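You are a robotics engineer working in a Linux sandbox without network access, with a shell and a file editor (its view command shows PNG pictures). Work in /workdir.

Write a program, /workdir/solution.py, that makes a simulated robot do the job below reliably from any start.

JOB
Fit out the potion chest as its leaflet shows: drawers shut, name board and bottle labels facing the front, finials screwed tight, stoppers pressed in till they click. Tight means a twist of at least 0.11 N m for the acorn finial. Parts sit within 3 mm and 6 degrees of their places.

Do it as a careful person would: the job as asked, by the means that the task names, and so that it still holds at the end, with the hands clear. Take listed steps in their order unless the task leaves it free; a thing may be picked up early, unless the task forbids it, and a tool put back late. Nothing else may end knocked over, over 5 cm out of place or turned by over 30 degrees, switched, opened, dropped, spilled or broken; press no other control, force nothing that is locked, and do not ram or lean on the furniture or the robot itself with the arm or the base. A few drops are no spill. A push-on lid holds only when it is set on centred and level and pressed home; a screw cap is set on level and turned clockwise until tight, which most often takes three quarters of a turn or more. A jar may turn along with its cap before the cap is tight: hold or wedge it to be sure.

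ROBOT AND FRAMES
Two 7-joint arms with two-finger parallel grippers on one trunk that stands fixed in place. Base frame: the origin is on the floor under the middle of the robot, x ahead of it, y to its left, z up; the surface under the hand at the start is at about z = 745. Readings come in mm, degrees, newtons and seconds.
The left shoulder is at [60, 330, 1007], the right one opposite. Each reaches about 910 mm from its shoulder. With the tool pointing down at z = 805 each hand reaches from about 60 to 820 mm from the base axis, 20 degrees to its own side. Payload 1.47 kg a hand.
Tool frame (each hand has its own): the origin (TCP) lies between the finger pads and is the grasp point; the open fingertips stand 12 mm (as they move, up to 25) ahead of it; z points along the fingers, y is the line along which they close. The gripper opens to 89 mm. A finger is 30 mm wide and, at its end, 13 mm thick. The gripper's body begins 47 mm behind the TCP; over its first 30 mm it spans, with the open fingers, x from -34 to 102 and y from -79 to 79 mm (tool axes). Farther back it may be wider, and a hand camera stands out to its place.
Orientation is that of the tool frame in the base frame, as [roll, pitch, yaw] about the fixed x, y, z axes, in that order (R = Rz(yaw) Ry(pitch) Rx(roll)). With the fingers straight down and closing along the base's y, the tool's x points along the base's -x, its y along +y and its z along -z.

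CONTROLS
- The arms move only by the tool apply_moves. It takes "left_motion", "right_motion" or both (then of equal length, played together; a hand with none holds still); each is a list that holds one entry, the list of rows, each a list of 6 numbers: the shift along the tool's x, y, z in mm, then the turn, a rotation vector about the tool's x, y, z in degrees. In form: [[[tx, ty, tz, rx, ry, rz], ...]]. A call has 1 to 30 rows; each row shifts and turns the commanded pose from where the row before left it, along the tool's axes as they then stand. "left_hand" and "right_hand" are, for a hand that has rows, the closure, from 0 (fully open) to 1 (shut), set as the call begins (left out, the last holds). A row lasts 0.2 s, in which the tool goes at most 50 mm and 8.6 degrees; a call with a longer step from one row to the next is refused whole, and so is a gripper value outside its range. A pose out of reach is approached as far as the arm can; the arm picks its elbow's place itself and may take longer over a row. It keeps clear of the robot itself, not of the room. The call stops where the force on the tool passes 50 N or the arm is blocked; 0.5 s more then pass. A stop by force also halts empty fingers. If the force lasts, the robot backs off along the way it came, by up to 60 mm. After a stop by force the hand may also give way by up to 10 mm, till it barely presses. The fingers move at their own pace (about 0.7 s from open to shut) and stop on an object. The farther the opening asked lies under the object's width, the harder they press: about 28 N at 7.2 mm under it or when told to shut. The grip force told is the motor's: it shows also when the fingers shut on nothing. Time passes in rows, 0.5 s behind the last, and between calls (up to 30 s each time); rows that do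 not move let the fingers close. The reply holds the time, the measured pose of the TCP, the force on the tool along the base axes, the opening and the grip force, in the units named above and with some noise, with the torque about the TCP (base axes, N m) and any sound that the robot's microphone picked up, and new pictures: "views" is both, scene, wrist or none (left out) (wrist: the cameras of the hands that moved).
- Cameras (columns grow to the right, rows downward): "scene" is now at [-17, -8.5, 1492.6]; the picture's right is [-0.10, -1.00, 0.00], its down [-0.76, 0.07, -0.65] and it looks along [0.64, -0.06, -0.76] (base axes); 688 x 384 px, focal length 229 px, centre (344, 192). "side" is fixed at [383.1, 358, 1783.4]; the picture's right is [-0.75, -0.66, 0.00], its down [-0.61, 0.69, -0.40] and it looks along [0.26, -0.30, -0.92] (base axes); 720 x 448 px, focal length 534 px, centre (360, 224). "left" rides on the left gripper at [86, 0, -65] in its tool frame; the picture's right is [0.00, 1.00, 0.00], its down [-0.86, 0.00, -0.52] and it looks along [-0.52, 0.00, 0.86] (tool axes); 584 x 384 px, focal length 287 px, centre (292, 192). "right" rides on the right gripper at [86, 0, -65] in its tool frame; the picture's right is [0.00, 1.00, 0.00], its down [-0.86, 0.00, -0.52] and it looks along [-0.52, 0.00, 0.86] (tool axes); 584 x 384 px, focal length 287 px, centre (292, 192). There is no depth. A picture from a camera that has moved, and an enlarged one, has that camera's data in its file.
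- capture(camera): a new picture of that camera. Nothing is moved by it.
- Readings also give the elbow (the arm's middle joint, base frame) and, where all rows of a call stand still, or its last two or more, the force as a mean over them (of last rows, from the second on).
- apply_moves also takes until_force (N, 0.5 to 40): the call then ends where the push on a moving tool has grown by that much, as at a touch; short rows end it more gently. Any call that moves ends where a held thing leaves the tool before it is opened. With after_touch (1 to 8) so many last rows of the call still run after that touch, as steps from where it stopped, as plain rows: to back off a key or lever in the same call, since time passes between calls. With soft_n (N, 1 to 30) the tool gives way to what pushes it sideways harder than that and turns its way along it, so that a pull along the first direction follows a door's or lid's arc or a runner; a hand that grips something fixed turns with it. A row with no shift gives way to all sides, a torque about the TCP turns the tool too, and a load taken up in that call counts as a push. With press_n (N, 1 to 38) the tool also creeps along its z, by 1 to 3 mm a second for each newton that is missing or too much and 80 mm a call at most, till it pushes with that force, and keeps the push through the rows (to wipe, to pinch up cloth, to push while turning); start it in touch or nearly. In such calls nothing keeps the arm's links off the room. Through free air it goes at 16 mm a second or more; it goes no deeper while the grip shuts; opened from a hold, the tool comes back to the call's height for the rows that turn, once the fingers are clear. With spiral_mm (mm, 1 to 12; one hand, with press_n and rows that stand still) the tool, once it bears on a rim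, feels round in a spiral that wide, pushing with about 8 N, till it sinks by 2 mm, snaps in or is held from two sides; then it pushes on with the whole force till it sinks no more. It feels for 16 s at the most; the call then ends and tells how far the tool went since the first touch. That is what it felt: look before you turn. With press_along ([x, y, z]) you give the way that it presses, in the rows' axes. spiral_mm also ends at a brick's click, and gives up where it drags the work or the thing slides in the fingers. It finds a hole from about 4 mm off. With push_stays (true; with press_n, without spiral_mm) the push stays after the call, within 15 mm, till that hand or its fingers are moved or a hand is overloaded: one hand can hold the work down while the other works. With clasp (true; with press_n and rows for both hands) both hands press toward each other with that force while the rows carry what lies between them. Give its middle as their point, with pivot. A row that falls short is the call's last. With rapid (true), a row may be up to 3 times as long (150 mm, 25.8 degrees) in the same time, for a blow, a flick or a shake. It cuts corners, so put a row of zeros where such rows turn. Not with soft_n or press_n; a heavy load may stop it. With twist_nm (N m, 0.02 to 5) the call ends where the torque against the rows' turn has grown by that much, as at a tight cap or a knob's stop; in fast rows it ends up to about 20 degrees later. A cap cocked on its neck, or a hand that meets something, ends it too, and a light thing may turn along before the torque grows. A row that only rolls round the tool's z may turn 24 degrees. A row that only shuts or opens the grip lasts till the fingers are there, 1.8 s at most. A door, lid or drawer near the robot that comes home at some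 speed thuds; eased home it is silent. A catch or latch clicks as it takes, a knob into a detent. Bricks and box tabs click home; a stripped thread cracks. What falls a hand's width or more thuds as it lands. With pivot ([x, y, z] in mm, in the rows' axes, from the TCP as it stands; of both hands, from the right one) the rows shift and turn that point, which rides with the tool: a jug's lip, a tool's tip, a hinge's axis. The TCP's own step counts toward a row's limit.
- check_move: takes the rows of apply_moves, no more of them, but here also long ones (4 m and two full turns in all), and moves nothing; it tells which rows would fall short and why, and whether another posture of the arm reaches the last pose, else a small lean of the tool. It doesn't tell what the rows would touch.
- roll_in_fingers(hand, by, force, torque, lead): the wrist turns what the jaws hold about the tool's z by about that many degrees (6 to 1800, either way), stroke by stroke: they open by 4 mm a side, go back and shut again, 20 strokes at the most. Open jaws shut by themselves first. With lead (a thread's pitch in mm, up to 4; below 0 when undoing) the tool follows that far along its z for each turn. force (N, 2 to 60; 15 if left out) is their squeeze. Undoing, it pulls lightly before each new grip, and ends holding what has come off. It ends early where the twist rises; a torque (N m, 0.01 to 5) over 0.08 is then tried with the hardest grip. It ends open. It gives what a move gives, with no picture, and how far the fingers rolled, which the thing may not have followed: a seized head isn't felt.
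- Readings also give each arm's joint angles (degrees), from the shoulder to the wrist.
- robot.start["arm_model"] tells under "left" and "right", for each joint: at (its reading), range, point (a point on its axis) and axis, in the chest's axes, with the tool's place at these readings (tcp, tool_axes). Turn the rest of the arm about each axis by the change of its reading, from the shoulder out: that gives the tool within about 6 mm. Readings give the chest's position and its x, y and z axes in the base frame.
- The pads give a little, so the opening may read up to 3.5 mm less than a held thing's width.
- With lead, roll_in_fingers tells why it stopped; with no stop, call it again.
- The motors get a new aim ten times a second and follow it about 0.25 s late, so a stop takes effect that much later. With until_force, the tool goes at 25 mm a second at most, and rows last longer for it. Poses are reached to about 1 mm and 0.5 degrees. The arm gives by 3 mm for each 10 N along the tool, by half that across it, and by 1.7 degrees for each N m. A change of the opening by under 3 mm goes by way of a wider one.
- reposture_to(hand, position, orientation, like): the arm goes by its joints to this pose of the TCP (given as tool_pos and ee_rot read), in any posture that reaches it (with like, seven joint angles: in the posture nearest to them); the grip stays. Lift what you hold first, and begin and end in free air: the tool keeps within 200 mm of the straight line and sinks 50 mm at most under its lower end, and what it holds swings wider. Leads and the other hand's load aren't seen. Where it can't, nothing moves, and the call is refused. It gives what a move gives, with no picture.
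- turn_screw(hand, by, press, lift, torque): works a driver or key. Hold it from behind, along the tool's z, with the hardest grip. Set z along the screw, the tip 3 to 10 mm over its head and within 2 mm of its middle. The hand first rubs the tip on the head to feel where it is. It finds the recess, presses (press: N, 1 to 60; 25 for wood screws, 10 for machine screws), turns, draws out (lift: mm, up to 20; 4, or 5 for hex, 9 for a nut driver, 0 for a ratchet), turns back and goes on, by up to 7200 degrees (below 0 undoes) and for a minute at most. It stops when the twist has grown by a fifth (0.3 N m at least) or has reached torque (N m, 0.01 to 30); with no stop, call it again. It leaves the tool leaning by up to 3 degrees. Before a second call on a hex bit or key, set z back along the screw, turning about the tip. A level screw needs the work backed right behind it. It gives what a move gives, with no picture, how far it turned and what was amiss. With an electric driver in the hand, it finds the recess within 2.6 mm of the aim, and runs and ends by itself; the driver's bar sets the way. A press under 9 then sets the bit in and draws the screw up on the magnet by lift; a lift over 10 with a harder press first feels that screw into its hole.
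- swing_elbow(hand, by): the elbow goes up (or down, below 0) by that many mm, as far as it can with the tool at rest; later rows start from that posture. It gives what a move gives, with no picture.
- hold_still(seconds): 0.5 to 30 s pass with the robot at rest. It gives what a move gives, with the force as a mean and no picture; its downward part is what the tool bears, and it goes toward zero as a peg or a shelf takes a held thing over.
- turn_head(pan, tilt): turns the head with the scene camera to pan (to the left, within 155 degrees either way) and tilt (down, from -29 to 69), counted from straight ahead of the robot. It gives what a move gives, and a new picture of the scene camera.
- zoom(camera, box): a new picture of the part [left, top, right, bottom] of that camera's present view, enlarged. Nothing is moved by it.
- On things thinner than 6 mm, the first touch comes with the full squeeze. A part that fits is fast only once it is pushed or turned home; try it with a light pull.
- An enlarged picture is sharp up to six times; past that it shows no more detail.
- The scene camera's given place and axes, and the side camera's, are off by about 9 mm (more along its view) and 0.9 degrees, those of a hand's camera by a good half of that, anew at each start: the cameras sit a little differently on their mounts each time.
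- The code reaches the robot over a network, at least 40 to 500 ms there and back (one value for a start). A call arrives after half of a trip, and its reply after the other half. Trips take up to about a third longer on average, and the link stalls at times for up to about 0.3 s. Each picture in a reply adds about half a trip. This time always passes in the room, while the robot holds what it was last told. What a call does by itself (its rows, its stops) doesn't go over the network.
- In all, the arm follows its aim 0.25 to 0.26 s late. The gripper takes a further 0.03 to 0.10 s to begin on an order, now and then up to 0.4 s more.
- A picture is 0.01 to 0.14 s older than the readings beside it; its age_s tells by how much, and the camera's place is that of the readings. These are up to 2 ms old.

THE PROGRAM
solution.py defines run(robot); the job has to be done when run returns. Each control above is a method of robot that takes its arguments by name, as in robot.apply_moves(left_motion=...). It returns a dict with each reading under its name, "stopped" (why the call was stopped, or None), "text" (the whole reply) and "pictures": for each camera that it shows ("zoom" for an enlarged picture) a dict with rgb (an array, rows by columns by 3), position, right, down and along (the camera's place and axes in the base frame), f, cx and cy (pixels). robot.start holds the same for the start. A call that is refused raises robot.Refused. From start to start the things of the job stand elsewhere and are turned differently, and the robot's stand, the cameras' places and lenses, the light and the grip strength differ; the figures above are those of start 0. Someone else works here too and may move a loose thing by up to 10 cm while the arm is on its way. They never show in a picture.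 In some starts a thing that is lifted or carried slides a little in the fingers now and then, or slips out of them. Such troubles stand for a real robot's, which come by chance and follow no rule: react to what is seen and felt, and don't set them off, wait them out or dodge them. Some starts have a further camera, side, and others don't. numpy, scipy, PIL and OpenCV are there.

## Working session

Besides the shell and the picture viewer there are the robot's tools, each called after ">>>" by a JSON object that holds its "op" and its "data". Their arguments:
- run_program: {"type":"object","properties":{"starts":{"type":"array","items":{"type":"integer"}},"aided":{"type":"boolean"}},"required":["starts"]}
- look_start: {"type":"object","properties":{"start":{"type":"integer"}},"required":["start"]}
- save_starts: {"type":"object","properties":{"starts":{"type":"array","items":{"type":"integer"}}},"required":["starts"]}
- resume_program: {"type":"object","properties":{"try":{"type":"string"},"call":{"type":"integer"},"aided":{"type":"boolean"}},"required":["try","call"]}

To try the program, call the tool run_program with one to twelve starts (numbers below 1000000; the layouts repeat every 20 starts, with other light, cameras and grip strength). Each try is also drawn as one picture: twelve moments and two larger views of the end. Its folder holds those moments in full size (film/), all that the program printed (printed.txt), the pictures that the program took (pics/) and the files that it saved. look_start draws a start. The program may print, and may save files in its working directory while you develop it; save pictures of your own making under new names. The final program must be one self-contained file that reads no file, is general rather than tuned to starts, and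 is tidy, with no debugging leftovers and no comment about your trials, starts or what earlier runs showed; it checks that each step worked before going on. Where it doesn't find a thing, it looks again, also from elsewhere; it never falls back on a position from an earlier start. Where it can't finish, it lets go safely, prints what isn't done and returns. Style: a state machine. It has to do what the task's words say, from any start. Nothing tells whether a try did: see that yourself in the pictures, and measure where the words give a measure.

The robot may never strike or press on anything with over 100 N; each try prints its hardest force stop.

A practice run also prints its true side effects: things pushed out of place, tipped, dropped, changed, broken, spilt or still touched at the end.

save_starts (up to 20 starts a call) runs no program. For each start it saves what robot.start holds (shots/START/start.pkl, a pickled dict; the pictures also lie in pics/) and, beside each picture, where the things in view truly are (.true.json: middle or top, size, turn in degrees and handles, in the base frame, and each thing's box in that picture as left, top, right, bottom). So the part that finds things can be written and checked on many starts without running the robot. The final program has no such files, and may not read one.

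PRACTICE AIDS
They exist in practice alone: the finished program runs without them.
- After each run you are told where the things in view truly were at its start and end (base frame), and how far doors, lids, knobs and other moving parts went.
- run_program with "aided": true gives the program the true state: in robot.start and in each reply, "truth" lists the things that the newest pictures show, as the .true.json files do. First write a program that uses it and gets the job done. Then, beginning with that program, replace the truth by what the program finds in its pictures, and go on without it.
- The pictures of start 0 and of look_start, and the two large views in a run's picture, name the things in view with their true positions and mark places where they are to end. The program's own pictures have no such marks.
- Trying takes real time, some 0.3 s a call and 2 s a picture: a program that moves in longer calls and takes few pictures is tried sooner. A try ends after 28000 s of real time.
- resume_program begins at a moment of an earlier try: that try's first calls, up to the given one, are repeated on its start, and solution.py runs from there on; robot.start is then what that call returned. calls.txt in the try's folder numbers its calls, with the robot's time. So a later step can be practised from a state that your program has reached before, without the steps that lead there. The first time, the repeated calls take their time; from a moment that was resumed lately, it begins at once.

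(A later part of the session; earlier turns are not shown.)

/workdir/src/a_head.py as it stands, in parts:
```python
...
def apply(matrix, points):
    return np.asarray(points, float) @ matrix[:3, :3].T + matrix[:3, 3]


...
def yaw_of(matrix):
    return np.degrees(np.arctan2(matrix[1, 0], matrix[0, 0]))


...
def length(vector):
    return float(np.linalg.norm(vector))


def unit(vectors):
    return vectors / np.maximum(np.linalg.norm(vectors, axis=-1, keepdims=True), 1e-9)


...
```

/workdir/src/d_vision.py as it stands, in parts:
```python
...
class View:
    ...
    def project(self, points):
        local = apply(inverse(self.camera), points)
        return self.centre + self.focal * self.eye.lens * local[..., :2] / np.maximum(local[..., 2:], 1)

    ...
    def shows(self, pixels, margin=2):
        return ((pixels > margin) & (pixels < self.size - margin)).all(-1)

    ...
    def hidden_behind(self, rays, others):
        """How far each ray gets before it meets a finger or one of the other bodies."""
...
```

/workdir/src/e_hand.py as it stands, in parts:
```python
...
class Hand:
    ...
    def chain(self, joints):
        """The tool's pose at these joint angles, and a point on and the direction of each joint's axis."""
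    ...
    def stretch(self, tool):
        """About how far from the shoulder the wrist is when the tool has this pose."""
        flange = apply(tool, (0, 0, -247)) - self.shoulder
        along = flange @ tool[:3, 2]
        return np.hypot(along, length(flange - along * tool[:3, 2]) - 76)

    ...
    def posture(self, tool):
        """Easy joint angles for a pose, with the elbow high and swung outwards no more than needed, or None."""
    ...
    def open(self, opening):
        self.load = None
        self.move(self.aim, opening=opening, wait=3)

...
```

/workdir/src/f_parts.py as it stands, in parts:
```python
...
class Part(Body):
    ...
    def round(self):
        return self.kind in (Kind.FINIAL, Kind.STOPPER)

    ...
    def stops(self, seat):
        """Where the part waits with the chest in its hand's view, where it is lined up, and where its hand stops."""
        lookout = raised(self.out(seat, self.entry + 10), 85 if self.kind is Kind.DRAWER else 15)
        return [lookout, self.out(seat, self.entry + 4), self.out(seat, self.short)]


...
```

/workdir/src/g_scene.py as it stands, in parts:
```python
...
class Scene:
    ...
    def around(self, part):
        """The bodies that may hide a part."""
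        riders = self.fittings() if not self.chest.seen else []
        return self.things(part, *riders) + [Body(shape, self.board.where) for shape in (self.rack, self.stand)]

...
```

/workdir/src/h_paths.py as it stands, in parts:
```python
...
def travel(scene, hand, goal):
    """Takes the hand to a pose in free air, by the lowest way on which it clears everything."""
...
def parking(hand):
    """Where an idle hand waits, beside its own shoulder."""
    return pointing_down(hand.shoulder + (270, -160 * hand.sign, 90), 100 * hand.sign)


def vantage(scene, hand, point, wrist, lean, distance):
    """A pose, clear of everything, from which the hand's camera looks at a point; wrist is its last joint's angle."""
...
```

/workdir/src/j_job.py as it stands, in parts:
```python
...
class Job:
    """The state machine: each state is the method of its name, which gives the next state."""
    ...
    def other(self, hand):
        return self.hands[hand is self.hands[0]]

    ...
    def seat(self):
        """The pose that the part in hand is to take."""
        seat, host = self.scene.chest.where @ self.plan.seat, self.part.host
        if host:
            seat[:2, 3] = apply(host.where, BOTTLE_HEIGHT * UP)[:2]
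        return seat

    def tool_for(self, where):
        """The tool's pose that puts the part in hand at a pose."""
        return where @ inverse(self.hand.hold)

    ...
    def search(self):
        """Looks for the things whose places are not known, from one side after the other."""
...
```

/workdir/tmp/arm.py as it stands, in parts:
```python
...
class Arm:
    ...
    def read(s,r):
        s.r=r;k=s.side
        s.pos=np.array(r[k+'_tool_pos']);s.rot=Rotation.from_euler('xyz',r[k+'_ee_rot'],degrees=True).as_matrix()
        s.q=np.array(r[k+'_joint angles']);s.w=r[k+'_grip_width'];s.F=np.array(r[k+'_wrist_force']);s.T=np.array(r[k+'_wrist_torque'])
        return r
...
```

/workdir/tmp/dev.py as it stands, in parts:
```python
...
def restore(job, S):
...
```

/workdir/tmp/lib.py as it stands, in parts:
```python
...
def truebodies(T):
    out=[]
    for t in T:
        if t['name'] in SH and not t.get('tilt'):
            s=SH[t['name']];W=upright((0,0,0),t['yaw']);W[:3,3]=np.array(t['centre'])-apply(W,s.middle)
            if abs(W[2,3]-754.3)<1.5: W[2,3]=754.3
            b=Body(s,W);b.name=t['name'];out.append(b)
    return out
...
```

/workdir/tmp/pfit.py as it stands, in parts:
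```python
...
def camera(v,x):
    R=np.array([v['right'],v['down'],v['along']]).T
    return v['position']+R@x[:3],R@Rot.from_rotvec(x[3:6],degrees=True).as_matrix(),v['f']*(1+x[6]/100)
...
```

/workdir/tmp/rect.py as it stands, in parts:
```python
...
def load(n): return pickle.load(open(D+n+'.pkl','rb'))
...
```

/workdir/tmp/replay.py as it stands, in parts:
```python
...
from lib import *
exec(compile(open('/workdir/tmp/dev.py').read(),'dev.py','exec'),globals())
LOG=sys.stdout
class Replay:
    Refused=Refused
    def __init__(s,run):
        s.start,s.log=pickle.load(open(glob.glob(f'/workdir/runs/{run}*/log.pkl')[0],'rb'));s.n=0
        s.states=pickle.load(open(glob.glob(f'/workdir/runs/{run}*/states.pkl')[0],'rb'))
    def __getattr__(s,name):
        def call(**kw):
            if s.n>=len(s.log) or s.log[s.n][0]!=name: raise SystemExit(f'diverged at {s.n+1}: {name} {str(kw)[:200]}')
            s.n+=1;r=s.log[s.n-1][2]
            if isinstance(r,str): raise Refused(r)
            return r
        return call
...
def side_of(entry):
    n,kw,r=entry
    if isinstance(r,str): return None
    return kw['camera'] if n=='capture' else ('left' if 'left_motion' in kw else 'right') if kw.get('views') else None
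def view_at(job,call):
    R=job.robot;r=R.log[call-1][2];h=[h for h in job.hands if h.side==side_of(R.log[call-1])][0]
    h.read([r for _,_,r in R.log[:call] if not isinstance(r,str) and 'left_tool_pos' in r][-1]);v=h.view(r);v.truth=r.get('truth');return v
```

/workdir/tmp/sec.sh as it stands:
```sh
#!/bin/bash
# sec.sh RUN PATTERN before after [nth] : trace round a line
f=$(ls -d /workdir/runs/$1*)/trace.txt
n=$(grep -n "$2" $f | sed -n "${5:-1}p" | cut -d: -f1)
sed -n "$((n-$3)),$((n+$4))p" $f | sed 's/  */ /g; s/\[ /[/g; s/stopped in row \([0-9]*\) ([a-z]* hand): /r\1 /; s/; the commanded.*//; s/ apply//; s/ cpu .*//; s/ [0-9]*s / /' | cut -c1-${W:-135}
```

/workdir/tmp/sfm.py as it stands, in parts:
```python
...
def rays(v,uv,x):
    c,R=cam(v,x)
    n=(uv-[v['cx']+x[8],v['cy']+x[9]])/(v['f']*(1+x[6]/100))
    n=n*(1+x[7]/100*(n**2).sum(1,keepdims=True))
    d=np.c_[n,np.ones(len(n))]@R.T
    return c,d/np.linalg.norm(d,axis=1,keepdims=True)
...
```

```bash
cd /workdir/tmp; ls ../shots | wc -l; ls ../shots/10; cat > mock.py <<'E'
"offline job at a saved state, with a kinematic stand-in for the arm"
from lib import *
exec(compile(open('/workdir/tmp/dev.py').read(),'dev.py','exec'),globals())
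LOG=sys.stdout
class Mock:
    Refused=Refused;n=0
    def __init__(s,k): s.start=pickle.load(open(f'/workdir/shots/{k}/start.pkl','rb'))
def mock_at(run,call,name=None):
    St=pickle.load(open(glob.glob(f'/workdir/runs/{run}*/states.pkl')[0],'rb'));n,st,S=[x for x in St if x[0]<=call and name in(None,x[1])][-1]
    job=Job(Mock(int(run.split('start')[1])%40));restore(job,S)
    for h in job.hands:
        h.tool=h.aim;h.joints=h.posture(h.aim);h.opening=h.held_width if h.load else 40
        def rep(tool,joints,h=h):
            P=np.array([h.chain(j)[0][:3,3] for j in np.linspace(h.joints,joints,21)]);a,b=P[0],P[-1];u=unit(b-a);d=P-a
            print('repos',h.side,tool[:3,3].round(),joints.round(),'off line',np.linalg.norm(d-np.outer(d@u,u),axis=1).max().round(),'sink',(min(a[2],b[2])-P[:,2].min()).round())
            h.tool=h.aim=tool;h.joints=joints
            if h.load: h.load.where=tool@h.hold
        h.reposture=rep
    return job,st
E
cat > t17.py <<'E'
from mock import *
for run,c in (('026_start50',363),('026_start58',397)):
    job,st=mock_at(run,c,'ALIGN');print(job.hand.joints.round(),job.hand.limits)
    travel(job.scene,job.hand,job.tool_for(job.part.stops(job.seat())[0]))
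    o=job.other(job.hand);print('other',o.aim[:3,3])
E
python t17.py
```

```text
40
pics
start.pkl
[13. 30.  0. 85. 13. 67. 78.] [[-175. -116. -175.   -3. -175.  -95. -175.]
 [ 175.  118.  175.  181.  175.  178.  175.]]
repos left [ 639.  153. 1003.] [12. 28.  0. 74. 12. 80. 80.] off line 3.0 sink 0.0
repos left [ 639.  153. 1093.] [12. 32.  0. 52. 12. 97. 83.] off line 4.0 sink 0.0
repos left [ 569.  -64. 1093.] [  41.   31.    0.   57.   -9.   85. -131.] off line 11.0 sink 5.0
repos left [ 569.  -64. 1015.] [  41.   28.    0.   74.  -10.   70. -129.] off line 3.0 sink 0.0
repos left [569. -64. 937.] [  40.   29.    0.   84.  -10.   58. -127.] off line 2.0 sink 0.0
other [ 330.23 -490.08 1097.  ]
[  3.   6.   0. 122.   4.  40. 164.] [[-175. -116. -175.   -3. -175.  -95. -175.]
 [ 175.  118.  175.  181.  175.  178.  175.]]
repos left [584. 293. 993.] [  3.   1.   0. 115.   4.  52. 165.] off line 2.0 sink 0.0
repos left [ 584.  293. 1073.] [  3.  -1.   0. 104.   3.  65. 165.] off line 2.0 sink 0.0
repos left [ 550. -120. 1073.] [  46.   36.    0.   51.   -9.   85. -131.] off line 50.0 sink 0.0
repos left [ 550. -120. 1005.] [  46.   33.    0.   68.   -9.   71. -129.] off line 2.0 sink 0.0
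repos left [ 550. -120.  937.] [  45.   34.    0.   77.  -10.   61. -127.] off line 2.0 sink 0.0
other [ 330.13 -490.08 1097.2 ]
```

```bash
cd /workdir; python - <<'E'
import re,glob,numpy as np
big=[];n=0
for f in sorted(glob.glob('runs/02[56]*/trace.txt')):
    last={}
    for l in open(f):
        m=re.match(r'(\d+) \d+s (\w+) ([lr]) \[(.*?)\] F .* w ([\d.]+) J7 (-?[\d.]+)',l)
        if m:
            k=m[3];p=np.array(m[4].split(),float);j=float(m[6])
            if m[2]=='repos' and k in last:
                n+=1
                if abs(j-last[k][1])>175: big.append((f[5:16],m[1],k,last[k][0].round(),p.round(),last[k][1],j,m[5]))
            last[k]=(p,j)
print(n,len(big))
for b in sorted(big,key=lambda b:-abs(b[5]-b[6]))[:25]: print(*b)
E
grep -c REFUSED runs/02[56]*/trace.txt
```

```text
1515 183
026_start43 533 r [ 570. -392. 1001.] [ 534. -401. 1002.] -158.8 152.1 88.8
026_start43 449 r [ 568. -242.  999.] [ 530. -237. 1000.] 158.7 -151.9 88.9
026_start54 518 r [ 498. -255.  981.] [ 462. -250.  984.] 159.7 -150.5 89.0
026_start51 506 r [ 512. -244.  981.] [ 476. -238.  984.] 158.6 -150.7 88.8
026_start43 393 r [ 535. -354.  943.] [460. -44. 934.] 150.4 -155.8 43.0
026_start52 303 r [ 624. -394. 1050.] [541.  87. 974.] 153.0 -148.6 44.1
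026_start43 537 r [ 534. -401.  982.] [ 509. -251.  989.] 151.5 -149.1 88.8
026_start50 51 l [562. 198. 901.] [631. -20. 901.] 148.1 -152.0 88.2
026_start43 540 r [ 509. -251.  989.] [ 513. -387.  989.] -149.1 148.9 88.8
026_start58 389 l [ 515.  -72. 1014.] [ 568.  295. 1012.] -128.7 166.7 43.5
026_start51 317 r [ 534. -327. 1051.] [ 330. -490. 1097.] 153.3 -129.9 88.9
026_start43 542 r [ 513. -387.  989.] [ 330. -490. 1097.] 148.9 -130.4 88.8
026_start46 52 l [453. 159. 895.] [ 330.  490. 1097.] 148.6 -130.3 88.8
026_start58 56 l [511. 188. 895.] [ 330.  490. 1097.] 148.5 -130.4 88.9
025_start46 52 l [452. 159. 894.] [ 330.  490. 1097.] 148.4 -130.3 88.8
026_start43 38 r [ 457. -171.  893.] [ 330. -490. 1097.] 148.5 -130.0 89.1
025_start47 329 r [ 497. -267.  882.] [ 330. -490. 1097.] 146.0 -130.1 88.7
026_start47 52 r [ 412. -212. 1025.] [ 330. -490. 1097.] 141.7 -130.3 88.9
025_start47 60 r [ 413. -213. 1023.] [ 330. -490. 1097.] 141.9 -130.0 88.5
026_start54 430 r [422.  -5. 992.] [ 496. -305.  993.] 102.1 -164.0 19.2
026_start58 362 l [ 451.  179. 1119.] [556. 167. 912.] -148.8 112.0 28.6
026_start54 418 r [ 464. -249.  953.] [423.  -4. 953.] -149.2 102.1 44.0
026_start58 202 l [ 615.  -93. 1036.] [ 578.  -99. 1023.] 120.6 -130.7 88.3
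026_start54 295 r [ 555. -134. 1027.] [ 516. -136. 1050.] 96.7 -153.3 88.7
026_start51 285 r [ 561. -118. 1026.] [ 526. -123. 1050.] 95.0 -154.0 88.6
runs/025_start40/trace.txt:0
runs/025_start41/trace.txt:0
runs/025_start42/trace.txt:0
runs/025_start43/trace.txt:0
runs/025_start44/trace.txt:0
runs/025_start45/trace.txt:0
runs/025_start46/trace.txt:0
runs/025_start47/trace.txt:0
runs/026_start43/trace.txt:0
runs/026_start46/trace.txt:32
runs/026_start47/trace.txt:0
runs/026_start50/trace.txt:4
runs/026_start51/trace.txt:0
runs/026_start52/trace.txt:0
runs/026_start54/trace.txt:0
runs/026_start58/trace.txt:2
```

```bash
cd /workdir; W=170 tmp/sec.sh 026_start46 REFUSED 22 6; cat runs/026_start46/printed.txt | sort | uniq -c | sort -rn | head -12 | cut -c1-200
```

```text
386 r [367.1 -178.5 949.9] F [-0.2 -0.2 0.2] w 88.9 J7 21.2 ['hardest press of base, trunk or arm so far: 31 N', 'stops so far: 1']
387 repos r [536.1 9.6 970. ] F [0.5 -0.2 -0.5] w 88.9 J7 36.3 ['hardest press of base, trunk or arm so far: 31 N', 'stops so far: 1']
388 capture right 
 fit name board 1.26 [-6.17 -7.53 -0. ] [-0. 0. 5.43] @ [254.99 -276.07 782.91] -90.6
== CHOOSE call 388 name board right
== APPROACH call 388 name board right
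389 r [536.3 9.9 970.2] F [0.4 -0.1 0. ] w 28.8 J7 36.3 ['hardest press of base, trunk or arm so far: 31 N', 'stops so far: 1']
390 repos r [255.1 -276.4 888.9] F [-0.2 0. -0.5] w 28.8 J7 -73.3 ['hardest press of base, trunk or arm so far: 31 N', 'stops so far: 1']
391 capture right 
 fit name board -0.54 [2.8 2.2 0. ] [-0. 0. 1.51] @ [257.16 -278.89 782.91] -89.1
 TROUBLE the name board is not where it was
== RECOVER call 391 name board right
392 r [255.4 -276.3 889.2] F [-0.1 0.6 1. ] w 40.9 J7 -73.2 ['hardest press of base, trunk or arm so far: 31 N', 'stops so far: 1']
== CHOOSE call 392 name board right
== SEARCH call 392 name board right
393 r [255.4 -276.3 889.2] F [-0.8 -0.7 -0.4] w 88.4 J7 -73.2 ['hardest press of base, trunk or arm so far: 31 N', 'stops so far: 1']
394 repos r [145.9 -209.5 949. ] F [-0.5 0.4 0.4] w 88.4 J7 -71.1 ['the right forearm leant on something, up to 25 N', 'hardest press of base, trunk or arm so far: 31 N',
 TROUBLE the right arm was stopped on its way
== RECOVER call 394 name board right
== CHOOSE call 394 name board right
== SEARCH call 394 name board right
395 r [146. -209.4 949.1] F [0.1 -0.1 -0.3] w 88.4 J7 -71.1 ['hardest press of base, trunk or arm so far: 31 N', 'stops so far: 2']
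396 REFUSED reposture_to it found no way there; nothing moved
== RECOVER call 396 name board right
== CHOOSE call 396 name board right
== SEARCH call 396 name board right
397 r [146. -209.4 949.1] F [-0.5 -0.3 0. ] w 88.4 J7 -71.1 ['hardest press of base, trunk or arm so far: 31 N', 'stops so far: 2']
398 REFUSED reposture_to it found no way there; nothing moved
== RECOVER call 398 name board right
     32 search: it found no way there; nothing moved
      3 insert: the name board sticks on its way in
      2 approach: the name board is not where it was
      1 search: the right arm was stopped on its way
      1 real 1382 cpu 160 sim 892 calls 460
      1 not done: name board, left finial, right finial, purple bottle, teal bottle, orange bottle, red bottle, purple bottle's stopper, teal bottle's stopper, orange bottle's stopper, red bottle's st
      1 grasp: the pink drawer is not between the fingers
      1 check: the name board is not in the chest
```

View /workdir/runs/026_start46/film.png

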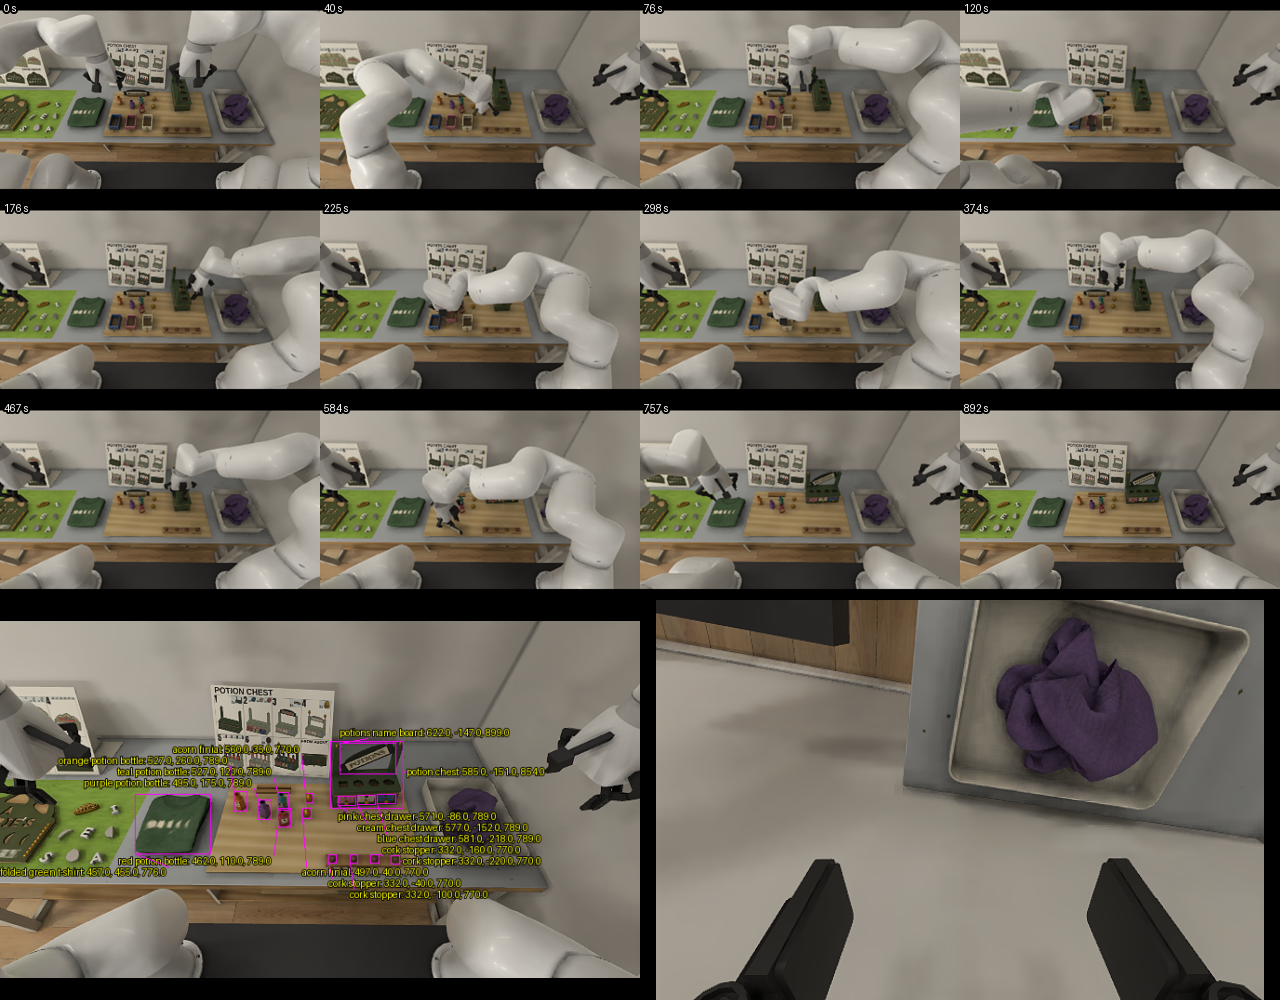

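```bash
cd /workdir; grep -n "leant" runs/02*/trace.txt | cut -c1-200; cd tmp; cat > t17.py <<'E'
from mock import *
job,st=mock_at('026_start46',392,'SEARCH');h=job.hands[1]
p=job.scene.parts[3].middle
for w,l in((-80,15),(-60,15)):
    t=vantage(job.scene,h,p,w,l,300);j=h.posture(t);print(t[:3,3],j,h.stretch(t),h.chain(j)[1].round())
import itertools
J=[]
for f in glob.glob('/workdir/runs/026*/states.pkl'):
    if '46' in f: continue
    for n,st,S in pickle.load(open(f,'rb')):
        for h,d in zip(job.hands,S['hands']):
            J.append((h.stretch(d['aim']),h.sign,*d['aim'][:3,3]))
J=np.array(J);print(J[np.argsort(J[:,0])][::8][:12])
print([h.stretch(parking(h)) for h in job.hands], h.posture(parking(h)))
E
python t17.py
```

```text
runs/026_start46/trace.txt:550:344 744s repos r [ 138.1 -171.1  948.6] F [-1.2  0.8  1.4] w 88.9 J7 -89.8  ['the right forearm leant on something, up to 33 N', 'hardest press of base, trunk or arm so 
runs/026_start46/trace.txt:608:394 837s repos r [ 145.9 -209.5  949. ] F [-0.5  0.4  0.4] w 88.4 J7 -71.1  ['the right forearm leant on something, up to 25 N', 'hardest press of base, trunk or arm so 
runs/026_start58/trace.txt:471:286 783s apply r [644.3  62.8 786.2] F [ 0.1 -0.3  2.1] w 25.3 J7 -38.0  ['the right wrist leant on something, up to 5 N', 'stops so far: 2, the hardest at 50 N']
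[ 244.21 -161.03  949.61] [ 51.93 -34.89   0.   149.89 -10.59  76.23 -40.03] 292.4440693034209 [[  60. -330. 1007.]
 [  60. -330. 1007.]
 [ -43. -462. 1247.]
 [ -17. -428. 1277.]
 [ 195. -158. 1203.]
 [ 195. -158. 1203.]
 [ 240. -122. 1094.]]
[ 284.2  -164.28  949.61] [ 43.   -26.34   0.   143.59  -8.25  75.64 -29.54] 323.8066897085631 [[  60. -330. 1007.]
 [  60. -330. 1007.]
 [ -35. -419. 1270.]
 [  -1. -387. 1293.]
 [ 248. -155. 1205.]
 [ 248. -155. 1205.]
 [ 294. -127. 1094.]]
[[ 148.2     1.    279.99 -328.57  794.63]
 [ 183.62    1.    280.97 -320.11  872.31]
 [ 201.03    1.    328.78 -280.88  798.73]
 [ 212.69    1.    281.12 -201.51  873.72]
 [ 228.91    1.    328.85 -281.54  876.35]
 [ 236.46    1.    334.95 -258.81  872.49]
 [ 246.91    1.    437.37 -306.24  809.44]
 [ 259.55    1.    251.05  -83.97  939.51]
 [ 268.21    1.    455.48 -255.23  806.95]
 [ 275.74   -1.    460.44  303.85  867.76]
 [ 291.36    1.    469.84 -316.76  881.4 ]
 [ 302.75   -1.    354.01  181.87  867.3 ]]
[np.float64(412.4805950920786), np.float64(412.48059509207854)] [ -30.65  -31.49    0.    124.5    -0.     87.   -130.66]
```

```bash
cd /workdir; python - <<'E'
import re,glob,numpy as np
for f in sorted(glob.glob('runs/026*/trace.txt')):
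    L=open(f).read().split('\n');st='';n=0
    for i,l in enumerate(L):
        if l.startswith('=='): st=' '.join(l.split()[1:-3]).replace('call ','')
        if l.startswith('      hold') and 'name' not in st:
            v=[np.array(x.split(),float) for x in re.findall(r'\[(.*?)\]',l)];n+=1
            sc=[re.search(r' (-?\d\.\d\d) \[',x)[1] for x in L[i-2:i]]
            if abs(v[1][1])>1.2 or abs(v[0][2])>.5 or (len(v)>2 and np.abs(v[2]).max()>2.6):
                print(f[14:16],st[:34],sc,v[0].round(1),v[1].round(1),'T',v[2].round(1) if len(v)>2 else '',*l.split(']')[-1].split())
E
python - <<'E'
import json,glob
for k in (2,6,7,18):
    T=json.load(open(glob.glob(f'/workdir/shots/{k}/pics/*scene.true.json')[0]))
    T=T if isinstance(T,list) else T.get('things',T)
    print(k,[(t['centre'],t['yaw']) for t in T if t['name']=='potion chest'])
E
cd tmp; python - <<'E'
from lib import *
for f in sorted(glob.glob('/workdir/runs/026*/states.pkl')):
    S=[S for n,st,S in pickle.load(open(f,'rb')) if st=='ALIGN' and S['part']==4]
    if S: w=S[0]['parts'][0]['where'];print(f[-13:-11],w[:3,3].round(),round(yaw_of(w)),S[0]['hand'])
E
```

```text
46 ALIGN 164 blue drawer ['1.00', '1.44'] [-0.2  0.   1.6] [-0.  -5.2  0. ] T [-1.3  0.1  1.3] 5 5
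47 LIFT 92 cream drawer ['1.21', '1.24'] [0.3 0.8 0. ] [ 0.  -0.  -0.1] T [ 0.2 -0.3  4.5] 0 0
47 ALIGN 94 cream drawer ['1.24', '1.26'] [-0.1 -0.2  0. ] [-0.  -0.1 -0. ] T [ 0.1 -0.4  4. ] 0 0
47 ALIGN 94 cream drawer ['1.15', '1.22'] [-0.9  0.   0. ] [0.  0.4 0.1] T [1.5 0.  4.5] 0 0
47 LIFT 130 blue drawer ['1.32', '1.46'] [ 0.2 -0.1 -0. ] [-0.  -0.   0.3] T [0.2 0.2 4. ] 0 0
47 ALIGN 132 blue drawer ['1.32', '1.36'] [-0.1  0.  -0. ] [0.  0.2 0.1] T [ 0.2 -0.3  4.4] 0 0
47 ALIGN 132 blue drawer ['1.34', '1.39'] [ 0.  0. -0.] [0.  0.1 0. ] T [-0.4 -0.2  4.6] 0 0
47 LIFT 172 pink drawer ['1.39', '1.45'] [ 0.2  0.1 -0. ] [ 0.   0.3 -0. ] T [ 1.2 -0.5  4.5] 0 0
47 ALIGN 174 pink drawer ['1.41', '1.39'] [1.  0.1 0. ] [ 0.  -0.  -0.2] T [ 0.2 -0.5  4.4] 0 0
47 ALIGN 174 pink drawer ['1.37', '1.42'] [-1.  -0.1  0. ] [0.  0.2 0. ] T [ 0.9 -0.3  4.3] 0 0
47 LIFT 279 left finial ['1.31', '1.33'] [ 0.  -0.5 -0. ] [-0.   0.1  0. ] T [0.5 0.4 3.9] 0 0
47 ALIGN 281 left finial ['1.26', '1.30'] [-0. -0. -0.] [0.  0.1 0. ] T [0.1 0.5 4.4] 0 0
47 ALIGN 281 left finial ['1.29', '1.27'] [ 0. -0. -0.] [0.  0.1 0. ] T [-0.  -0.1  3.5] 0 0
47 LIFT 305 right finial ['1.30', '1.34'] [-0.2  0.1 -0. ] [ 0.  0. -0.] T [0.5 0.7 3.6] 0 0
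47 ALIGN 307 right finial ['1.32', '1.33'] [-0. -0. -0.] [ 0.  0. -0.] T [0.4 0.7 3.6] 0 0
47 ALIGN 307 right finial ['1.28', '1.26'] [ 0.  0. -0.] [-0.  0. -0.] T [0.4 0.4 3.8] 1 0
47 LIFT 333 purple bottle ['1.37', '1.38'] [-1.4 -0.9  2.9] [0.3 0.1 1.7] T [2.2 0.7 0.9] 0 0
47 LIFT 360 teal bottle ['1.38', '1.47'] [-0.2 -0.1  0. ] [-0.  -0.2 -0.5] T [0.4 0.2 3.7] 0 0
47 ALIGN 362 teal bottle ['1.43', '1.47'] [ 0. -0. -0.] [-0.   0.   0.4] T [0.7 0.5 3.8] 0 0
47 ALIGN 362 teal bottle ['1.46', '1.48'] [ 0.  0. -0.] [-0.   0.  -0.2] T [0.8 0.2 3.4] 0 0
47 LIFT 385 orange bottle ['1.49', '1.44'] [-0.4  0.1 -0. ] [-0.  -0.3  0.8] T [0.3 0.6 3.4] 1 0
47 ALIGN 387 orange bottle ['1.49', '1.57'] [ 0.2 -0.  -0. ] [-0.   0.1 -0.8] T [ 0.3 -0.1  4. ] 1 0
47 ALIGN 387 orange bottle ['1.50', '1.51'] [ 1.4  0.1 -2.4] [-0.5 -1.4 -0.5] T [-0.7  0.4  6.8] 1 1
47 LIFT 415 red bottle ['1.54', '1.57'] [-0.3  0.4  0. ] [ 0.  -0.4 -0.4] T [ 0.6 -0.2  3.7] 0 0
47 ALIGN 417 red bottle ['1.51', '1.38'] [0.  0.2 0. ] [-0.  -0.1 -0.5] T [ 0.2 -0.1  3.8] 0 0
47 ALIGN 417 red bottle ['1.51', '1.50'] [ 0.  -0.1  0. ] [ 0.  -0.   0.6] T [ 0.8 -0.4  3.7] 0 0
47 LIFT 441 purple bottle's stopper ['1.16', '1.26'] [ 0.6  0.4 -0. ] [0. 0. 0.] T [1.3 0.  3.4] 0 0
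47 ALIGN 443 purple bottle's stopper ['1.33', '1.38'] [-0. -0. -0.] [-0.   0.1  0. ] T [ 0.3 -0.2  3.5] 0 0
47 ALIGN 443 purple bottle's stopper ['1.36', '1.40'] [ 0.1  0.1 -0. ] [-0.   0.1  0. ] T [ 0.7 -0.1  3.8] 0 0
47 LIFT 468 teal bottle's stopper ['1.00', '1.18'] [ 0.   0.2 -0. ] [-0.  0.  0.] T [0.4 0.  2.9] 0 0
47 ALIGN 470 teal bottle's stopper ['1.09', '1.27'] [-0.  -0.1 -0. ] [0. 0. 0.] T [0.3 0.1 3.2] 0 0
47 ALIGN 470 teal bottle's stopper ['1.17', '1.37'] [ 0. -0. -0.] [0.  0.1 0. ] T [0.5 0.4 3.6] 0 0
47 LIFT 492 orange bottle's stopper ['1.02', '1.08'] [ 0.2  0.1 -0. ] [-0.  0. -0.] T [0.6 0.2 3.1] 0 0
47 ALIGN 494 orange bottle's stopper ['1.28', '1.31'] [-0. -0. -0.] [-0.   0.1 -0. ] T [0.1 0.1 3.2] 0 0
47 ALIGN 494 orange bottle's stopper ['1.32', '1.36'] [ 0.1  0.  -0. ] [-0.   0.1 -0. ] T [0.4 0.3 3.2] 0 0
47 LIFT 522 red bottle's stopper ['0.92', '1.03'] [ 0.2 -0.2 -0. ] [0. 0. 0.] T [ 0.3 -0.2  3.2] 1 0
47 ALIGN 524 red bottle's stopper ['1.25', '1.34'] [-0.1  0.  -0. ] [-0.  0. -0.] T [0.8 0.2 3.5] 1 0
47 ALIGN 524 red bottle's stopper ['1.17', '1.29'] [ 0.1 -0.  -0. ] [0.  0.1 0. ] T [ 0.8 -0.2  3.2] 1 0
2 [([517.0, -213.0, 854.0], 116.0)]
6 [([580.0, -139.0, 854.0], 5.0)]
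7 [([571.0, -238.0, 854.0], 163.0)]
18 [([622.0, -79.0, 854.0], 161.0)]
43 [ 582. -317.  755.] -88 1
46 [ 584. -151.  754.] -85 1
47 [ 574. -280.  758.] -108 1
50 [586. -88. 754.] -93 0
51 [ 524. -219.  755.] -90 1
52 [ 620. -289.  755.] -90 1
54 [ 512. -231.  755.] -91 1
58 [575. -97. 755.] -91 0
```

```bash
cd /workdir; grep -n "3.0 \[" runs/026_start47/trace.txt | head -5 | cut -c1-150;  sed -n '/== SURVEY/,/== CALIBRATE/p' runs/026_start47/trace.txt | grep -v fit | sed 's/  */ /g' | cut -c1-110 | awk 'NR<8 || /3\.0/ || /capture/' | head -50; for r in 43 46 50 51 52 54 58; do grep -m2 -A1 "TOUCH" runs/026_start$r/trace.txt | grep -v '^--' | sed 's/  */ /g; s/\[ /[/' | awk '{printf "%s %s %s %s | ", $1,$4,$7,$11} END {print ""}'; done
```

```text
29:12 45s apply l [373.3 -53.1 816.2] F [ 1.4 -0.5  1.6] w 0.3 J7 -89.0 3.0 ['stopped in row 14 (left hand): TOUCH; the commanded pose now lies on t']
41:24 66s apply l [371.3 -72.2 782.2] F [-0.6 -0.5  1.1] w 0.3 J7 -88.3 3.0 ['stopped in row 10 (left hand): TOUCH; the commanded pose now lies on t']
53:36 93s apply r [ 429.3 -116.7  782.2] F [0.4 0.5 1.4] w 0.0 J7 -88.9 3.0 ['stopped in row 10 (right hand): TOUCH; the commanded pose now lies on ']
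393:239 636s apply r [340.1  23.4 814.1] F [0.6 0.3 1.4] w 5.2 J7 -6.3 3.0 ['stopped in row 5 (right hand): TOUCH; the commanded pose now lies on t']
== SURVEY call 0 left cpu 2
1 2s repos l [ 320.2 180.4 1140.2] F [-0.1 -0.2 -0.3] w 89.0 J7 -149.2 
2 capture left 
3 5s repos r [ 320.1 -179.5 1139.6] F [-0.1 0.2 -0.1] w 88.8 J7 -149.2 
4 capture right 
5 30s repos r [ 368.1 -331.4 1118.8] F [0.2 0.1 0. ] w 88.8 J7 -139.8 
6 32s repos r [ 330. -490.1 1096.5] F [ 0.1 -0.3 0.3] w 88.8 J7 -130.6 
9 capture left 
11 capture left 
12 45s apply l [373.3 -53.1 816.2] F [ 1.4 -0.5 1.6] w 0.3 J7 -89.0 3.0 ['stopped in row 14 (left hand): TOUCH
16 capture left 
18 capture left 
20 capture left 
22 capture left 
23 63s apply l [371.2 -73.2 797.2] F [0.5 0.1 0.5] w 0.3 J7 -88.4 3.0 
24 66s apply l [371.3 -72.2 782.2] F [-0.6 -0.5 1.1] w 0.3 J7 -88.3 3.0 ['stopped in row 10 (left hand): TOUCH
34 capture right 
35 90s apply r [ 428.8 -117.2 797.4] F [ 0.2 -0.7 -0.9] w 0.0 J7 -89.2 3.0 
36 93s apply r [ 429.3 -116.7 782.2] F [0.4 0.5 1.4] w 0.0 J7 -88.9 3.0 ['stopped in row 10 (right hand): TOUC
11 l 778.3] 0.8] | 12 l 778.3] -0.3 | 21 r 778.3] 0.4] | 22 r 778.3] 0.1] | 
11 l 778.2] 0.2] | 12 l 778.1] 2.1] | 23 r 778.4] -0.5] | 24 r 778.4] 1.5] | 
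11 l 778.4] 0. | 12 l 778.3] 1.8] | 21 r 778.3] 0.3] | 22 r 778.2] 1.1] | 
11 l 778.4] -0.2] | 12 l 778.2] 2.1] | 22 r 778.4] 0.4] | 23 r 778.3] -1.1 | 
11 l 778.5] 0.3] | 12 l 778.4] 2.1] | 22 r 778.4] 0.4 | 23 r 778.3] -0.2 | 
11 l 778.5] 0.1] | 12 l 778.4] -0.3 | 22 r 778.3] -0.6 | 23 r 778.3] 0. | 
12 l 778.6] -1.2 | 13 l 778.5] 2.4] | 23 r 778.2] 0.1 | 24 r 778.1] 3.2] | 
```

```bash
cd /workdir; sed -n '/== SURVEY/,/== CALIBRATE/p' runs/026_start47/trace.txt | grep fit | sed 's/  */ /g; s/\[.*@//' | cut -c1-110 | head -30; python - <<'E'
import json,glob
T=json.load(open(glob.glob(f'/workdir/shots/7/pics/*scene.true.json')[0]))
T=T if isinstance(T,list) else T.get('things',T)
for t in T: print(t['name'],t['centre'],t['yaw'])
E
grep -n "^2[0-9] \|^3[0-9] " runs/026_start47/trace.txt | sed 's/  */ /g' | cut -c1-100 | sed -n '4,7p;16,19p'; grep -m3 -A1 "TOUCH" runs/025_start47/trace.txt | cut -c1-100
```

```text
 fit chest 1.35  [ 565.64 -238.58 854.5 ] 163.5
 fit pink drawer 1.50  [368.47 50.43 773. ] -92.4
 fit cream drawer 0.92  [366.21 -61.33 773. ] 104.2
 fit cream drawer 1.23  [662.21 102.92 773. ] 112.0
 fit blue drawer 1.52  [383.7 133.39 773. ] -77.0
 fit name board 1.16  [604.76 34.04 782.9 ] -91.9
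 fit left finial 1.75  [502.78 -74.57 770.5 ] -1.3
 fit right finial 1.77  [568.99 -86.24 770.5 ] 3.3
 fit purple bottle 1.20  [504.92 70.79 789.01] -67.6
 fit teal bottle 1.30  [528.11 -2.15 789.01] -126.4
 fit orange bottle 1.50  [533.25 141.78 789.01] -107.4
 fit red bottle 1.26  [461.34 -9.88 789.01] -73.3
 fit purple bottle's stopper 1.23  [ 320.58 -221.36 769.8 ] 2.0
 fit teal bottle's stopper 1.43  [ 323.03 -159.4 769.8 ] 0.7
 fit orange bottle's stopper 1.41  [ 318.49 -282.72 769.8 ] 0.1
 fit red bottle's stopper 1.44  [ 316.32 -343.92 769.8 ] 0.1
potion chest [571.0, -238.0, 854.0] 163.0
pink chest drawer [378.0, 42.0, 773.0] -92.0
cream chest drawer [376.0, -67.0, 773.0] 104.0
blue chest drawer [394.0, 123.0, 773.0] -76.0
potions name board [611.0, 29.0, 783.0] -92.0
purple potion bottle [512.0, 63.0, 789.0] -67.0
teal potion bottle [534.0, -8.0, 789.0] -122.0
orange potion bottle [539.0, 132.0, 789.0] -107.0
red potion bottle [469.0, -16.0, 789.0] -72.0
acorn finial [511.0, -79.0, 770.0] 126.0
acorn finial [576.0, -90.0, 770.0] 88.0
cork stopper [333.0, -161.0, 770.0] 88.0
cork stopper [331.0, -221.0, 770.0] 88.0
cork stopper [329.0, -281.0, 770.0] 88.0
cork stopper [327.0, -341.0, 770.0] 88.0
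chest project board [470.0, -116.0, 755.0] -92.0
40:23 63s apply l [371.2 -73.2 797.2] F [0.5 0.1 0.5] w 0.3 J7 -88.4 3.0 
41:24 66s apply l [371.3 -72.2 782.2] F [-0.6 -0.5 1.1] w 0.3 J7 -88.3 3.0 ['stopped in row 10 (left
42:25 67s apply l [371.5 -72.3 782.2] F [-1.4 0. -0.5] w 0.3 J7 -88.3 
43:26 70s apply l [371.6 -72.9 875.9] F [ 0.6 -0.6 -0.7] w 0.3 J7 -88.8 
52:35 90s apply r [ 428.8 -117.2 797.4] F [ 0.2 -0.7 -0.9] w 0.0 J7 -89.2 3.0 
53:36 93s apply r [ 429.3 -116.7 782.2] F [0.4 0.5 1.4] w 0.0 J7 -88.9 3.0 ['stopped in row 10 (righ
54:37 94s apply r [ 429.3 -116.6 782.1] F [-1.2 0.4 2.6] w 0.0 J7 -89.0 
55:38 97s apply r [ 427.7 -117.5 876.2] F [0.5 0.2 0. ] w 0.0 J7 -90.0 
10 44s apply l [392.4 -54.  816.1] F [-0.3  0.3  1. ] w 0.3 J7 -88.9 3.0 ['stopped in row 14 (left h
11 45s apply l [392.5 -54.2 816.1] F [ 0.1  0.2 -0.4] w 0.3 J7 -88.9  
--
15 54s apply l [372.4 -53.4 816.2] F [-0.5  1.5  0.9] w 0.3 J7 -88.3 3.0 ['stopped in row 14 (left h
16 55s apply l [372.4 -53.4 816.2] F [ 0.5 -0.3  0.3] w 0.3 J7 -88.3  
--
20 63s apply l [352.6 -52.1 816.4] F [ 0.5 -0.3  1. ] w 0.3 J7 -89.1 3.0 ['stopped in row 14 (left h
21 64s apply l [352.4 -52.2 816.4] F [0.  0.3 0.5] w 0.3 J7 -89.1  
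```

View /workdir/shots/7/pics/000_left.png

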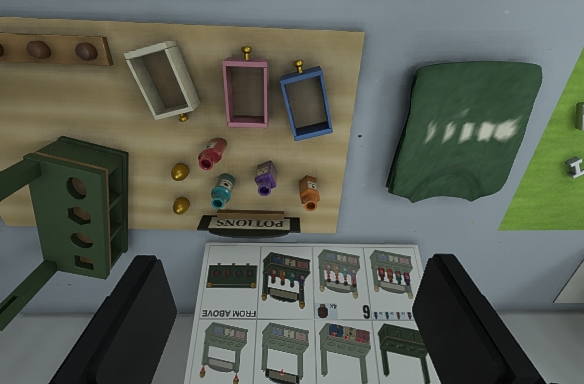

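```bash
cd /workdir; grep "fit cream drawer" runs/026_start47/trace.txt | sed 's/  */ /g; s/\[.*@//' | head -8; grep -n "capture" runs/026_start47/trace.txt | sed -n '3,12p' | cut -c1-150; sed -n '/== SURVEY/,/== CALIBRATE/p' runs/026_start47/trace.txt | grep "^[0-9]" | sed 's/  */ /g' | cut -c1-70 | sed -n '25,34p'
```

```text
 fit cream drawer 0.92  [366.21 -61.33 773. ] 104.2
 fit cream drawer 1.23  [662.21 102.92 773. ] 112.0
 fit cream drawer 1.24  [ 435.63 -118.34 776.91] 106.9
 fit cream drawer 1.41  [ 435.52 -118.41 776.92] 107.0
 fit cream drawer 1.21  [ 434.18 -117.33 855.3 ] 107.1
 fit cream drawer 1.24  [ 434.17 -117.39 855.12] 107.1
 fit cream drawer 1.24  [ 472.82 -245.96 878.82] -109.0
 fit cream drawer 1.26  [ 472.81 -245.98 878.77] -109.0
26:9 capture left  
28:11 capture left  
33:16 capture left  
35:18 capture left  
37:20 capture left  
39:22 capture left  
51:34 capture right  
59:41 capture right  
61:43 capture right  
63:45 capture right  
25 67s apply l [371.5 -72.3 782.2] F [-1.4 0. -0.5] w 0.3 J7 -88.3 
26 70s apply l [371.6 -72.9 875.9] F [ 0.6 -0.6 -0.7] w 0.3 J7 -88.8 
27 72s apply l [371.6 -73.1 876. ] F [-0.5 0.1 -0.3] w 89.1 J7 -88.8 
28 74s repos l [ 481.8 251.4 1006.7] F [0.4 0.4 0. ] w 89.1 J7 -109.3 
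29 76s repos l [ 329.6 490.3 1096.8] F [-0.9 -0.1 -0.7] w 89.1 J7 -130
30 78s apply r [ 330. -490. 1096.6] F [ 0. -0.1 0.3] w 0.0 J7 -130.6 
31 81s repos r [ 437.6 -332.7 1032.2] F [1.5 0. 0.2] w 0.0 J7 -110.2 
32 83s repos r [ 427.8 -117. 956.2] F [1. 0.6 0.4] w 0.0 J7 -90.2 
33 85s repos r [ 428.3 -116.4 876.5] F [0.2 0.3 0.1] w 0.0 J7 -89.9 
34 capture right 
```

```bash
cd /workdir/tmp; python - <<'E'
s=open('replay.py').read()
s=s.replace("""        s.states=pickle""","""        s.dir=glob.glob(f'/workdir/runs/{run}*/')[0];s.files={}
        for side in('left','right','scene','zoom'):
            fs=[f for f in sorted(glob.glob(s.dir+f'pics/*_{side}.png'),key=lambda f:int(os.path.basename(f).split('_')[0])) if '/000_' not in f]
            es=[r['pictures'] for _,_,r in s.log if isinstance(r,dict) and side in r.get('pictures',{})]
            for e,f in zip(es[::-1],fs[::-1]):
                if e[side]['rgb'] is None: e[side]=Lazy(e[side],file=f)
        s.states=pickle""").replace("class Replay:","""class Lazy(dict):
    def __getitem__(s,k): return cv2.imread(dict.__getitem__(s,'file'))[...,::-1].copy() if k=='rgb' else dict.__getitem__(s,k)
class Replay:""")
open('replay.py','w').write(s)
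E
cat > t18.py <<'E'
from replay import *
A,B=[],[]
for run in range(40,48):
    R=Replay(f'025_start{run}');job=Job(R);restore(job,R.states[min(3,len(R.states)-1)][2]);sc=job.scene
    for h in job.hands: h.load=None
    calls=[i+1 for i,e in enumerate(R.log[:75]) if side_of(e)][2:]
    for c in calls:
        v=view_at(job,c);T=truebodies(v.truth or [])
        if v.camera[2,3]>1020: continue
        for u,w in product(range(-240,241,40),range(-100,101,40)):
            p=apply(sc.board.where,(u,w,0))
            if length(p-v.camera[:3,3])>240 or not v.shows(v.project(p),60): continue
            g=p+np.stack(np.meshgrid(np.arange(-36,37,3.),np.arange(-36,37,3.),[0.]),-1)[:,:,0]
            px=v.project(g);dr=[b for b in T if 'drawer' in b.name and length((b.middle-p)[:2])<25]
            ok=v.shows(px)&np.isinf(v.hidden_behind(v.rays(px.reshape(-1,2)),[b for b in T if b not in dr]+sc.around(None)[-2:])).reshape(25,25)
            if ok.mean()<.5: continue
            s=np.clip(px,0,v.size-1).astype(int);L=np.where(ok[...,None],np.log(v.image[s[...,1],s[...,0]]+5),np.nan)
            d=np.r_[np.abs(np.diff(L,axis=0)).max(-1).ravel(),np.abs(np.diff(L,axis=1)).max(-1).ravel()]
            row=[(d>t).sum() for t in(.1,.2,.3)]
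            if dr and 'cream' in dr[0].name: B.append(row)
            elif not dr and min(length((b.middle-p)[:2])-b.shape.radius for b in T)>45 and abs(w)<90: A.append(row)
print(len(A),np.percentile(A,[50,75,90,97],axis=0));print(len(B),np.percentile(B,[0,10,50],axis=0))
E
python t18.py
```

```text
7 [[0.   0.   0.  ]
 [0.   0.   0.  ]
 [1.2  0.   0.  ]
 [2.46 0.   0.  ]]
52 [[104.   60.   53. ]
 [207.   95.2  58.3]
 [281.5 145.   93. ]]
```

```bash
cd /workdir; cat runs/026_start54/printed.txt | cut -c1-200; sed -n '/== INSPECT/,$p' runs/026_start54/trace.txt | grep "fit\|==\|TROUB" | sed 's/  */ /g; s/\[ /[/g; s/ cpu.*//' | cut -c1-110 | head -48; grep -h "fit orange" runs/026_start52/trace.txt | awk '{print $4}' | tr '\n' ' '
```

```text
insert: the name board sticks on its way in
insert: the name board sticks on its way in
check: the right finial does not sit in its place
check: the left finial does not sit in its place
not done: name board
real 2631 cpu 220 sim 1605 calls 623
== INSPECT call 546 red bottle's stopper right
 fit chest 1.17 [0.52 0.51 -0.11] [0.16 -0.19 -0.03] @ [514.74 -230.51 854.5 ] -90.6
 fit chest 1.16 [0.52 0.51 -0.11] [0.16 -0.19 -0.03] @ [514.74 -230.51 854.5 ] -90.6
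 fit pink drawer 1.51 [0.11 -0.11 0.3 ] [-0.29 0.09 0.11] @ [506.28 -164.13 788.96] -90.4
 fit cream drawer 1.59 [0.44 -0.14 0.12] [-0.61 -0.01 -0.33] @ [505.73 -231.25 788.87] -90.8
 fit name board 1.54 [0.13 1.52 -0.41] [-1.03 0.69 0.52] @ [554.48 -230.92 931.18] -90.8
 fit left finial 1.43 [-1.63 -1.4 0.83] [0.11 -0.18 -0.86] @ [556.98 -132.51 960.13] 148.8
 fit purple bottle 1.26 [-0.49 -0.5 0.14] [-0.15 0.05 1.17] @ [500.04 -155.3 854.44] -89.0
 fit teal bottle 1.35 [-0.8 -0.07 0.19] [0.3 0.24 -2.14] @ [499.7 -205.01 854.6 ] -91.8
 fit purple bottle's stopper 1.27 [-0.25 0.09 0.15] [-0.01 0.12 -0.31] @ [501.43 -155.31 891.86] -90.9
 fit teal bottle's stopper 1.50 [0.07 0.26 -0.2 ] [-0.07 0.01 -0.44] @ [500.93 -205.15 891.96] -120.4
 fit chest 1.14 [-0.92 -0.69 -0.16] [0.07 -0.01 -0.01] @ [514.33 -229.92 854.45] -90.6
 fit chest 1.14 [-0.92 -0.69 -0.17] [0.07 -0.01 -0.02] @ [514.34 -229.92 854.44] -90.6
 fit cream drawer 1.66 [-0.31 -0.62 1.22] [-0.57 -0.04 0.31] @ [504.64 -230.12 790.05] -90.5
 fit blue drawer 1.59 [0.09 0.14 -0.18] [0.06 0.03 -0.26] @ [505.55 -296.96 787.75] -90.8
 fit name board 1.51 [0.02 -1.01 0.37] [0.11 0.07 0.59] @ [553.18 -230.58 931.43] -90.2
 fit right finial 1.51 [-2.08 -0.2 1.39] [0.05 -0.15 -0.67] @ [554.99 -329.71 960.03] 148.7
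== CHECK call 552 right finial right
 fit chest 1.31 [0.08 -0.76 0.27] [-0.08 -0.04 0.03] @ [513.71 -230.01 854.88] -90.6
 fit chest 1.31 [0.09 -0.75 0.24] [-0.07 -0.04 0.04] @ [513.71 -230.02 854.85] -90.6
 fit right finial 1.36 [0.82 -0.02 -2.61] [-0.09 -0.28 0.01] @ [553.99 -329.27 957.81] 148.8
 TROUBLE the right finial does not sit in its place
== RECOVER call 555 right finial right
== CHOOSE call 555 right finial right
== APPROACH call 555 right finial right
 fit chest 0.89 [-0.12 1.66 -0.08] [-0.1 0.05 -0.44] @ [515.24 -229.96 854.53] -91.0
 fit chest 0.90 [-0.13 1.66 -0.07] [-0.1 0.04 -0.45] @ [515.24 -229.95 854.54] -91.0
== GRASP call 558 right finial right
 fit right finial 0.95 [0.6 2.49 0.02] [-0.04 0.03 -2.76] @ [554.1 -332.14 957.32] 175.6
== SCREW call 564 right finial right
== CHECK call 566 right finial right
 fit chest 1.31 [0.16 -1.1 0.36] [-0.1 -0.12 0.42] @ [513.96 -230.02 854.97] -90.6
 fit chest 1.31 [0.15 -1.12 0.41] [-0.11 -0.11 0.42] @ [513.95 -230.01 855.02] -90.6
 fit right finial 1.35 [-2.51 -0.18 -1.43] [-0.09 -0.25 0.1 ] @ [553.25 -328.81 959.2 ] 149.5
== CHOOSE call 569 right finial right
== INSPECT call 569 right finial right
 fit chest 1.12 [0.19 1.08 -0.28] [0.12 -0.14 0.02] @ [514.84 -230.41 854.33] -90.6
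 fit chest 1.12 [0.19 1.08 -0.28] [0.12 -0.14 0.02] @ [514.84 -230.41 854.33] -90.6
 fit pink drawer 1.61 [-0.06 -0.05 0.17] [-0.35 0.03 0.14] @ [506.27 -163.92 789.02] -90.3
 fit cream drawer 1.54 [-0.15 -0.03 -0.16] [-0.32 0.05 -0.2 ] @ [505.15 -230.62 789.77] -90.7
 fit name board 1.58 [-0.01 2.12 -0.89] [-0.61 0.03 -0.27] @ [555.74 -230.88 930.47] -90.5
 fit left finial 1.46 [-1.06 -0.84 -0.41] [0.2 -0.15 -0.51] @ [558.47 -132.33 959.6 ] 148.3
== CHECK call 572 left finial right
 fit chest 1.21 [0.27 -0.37 -0.25] [-0.09 -0.07 0.11] @ [514.67 -230.93 854.36] -90.5
 fit chest 1.21 [0.27 -0.37 -0.25] [-0.08 -0.07 0.12] @ [514.67 -230.93 854.36] -90.5
 fit left finial 1.35 [0.56 1.13 -2.63] [0.07 0.05 0.06] @ [557.39 -133.58 956.98] 148.5
 TROUBLE the left finial does not sit in its place
== RECOVER call 575 left finial right
1.24 stopper 1.32 1.38 0.73 0.58 0.65 0.91 0.55 0.63 0.91 0.14 0.78 0.18 0.90 0.56 0.60 0.84 0.57 0.67 0.92 0.55 0.60 0.81 
```

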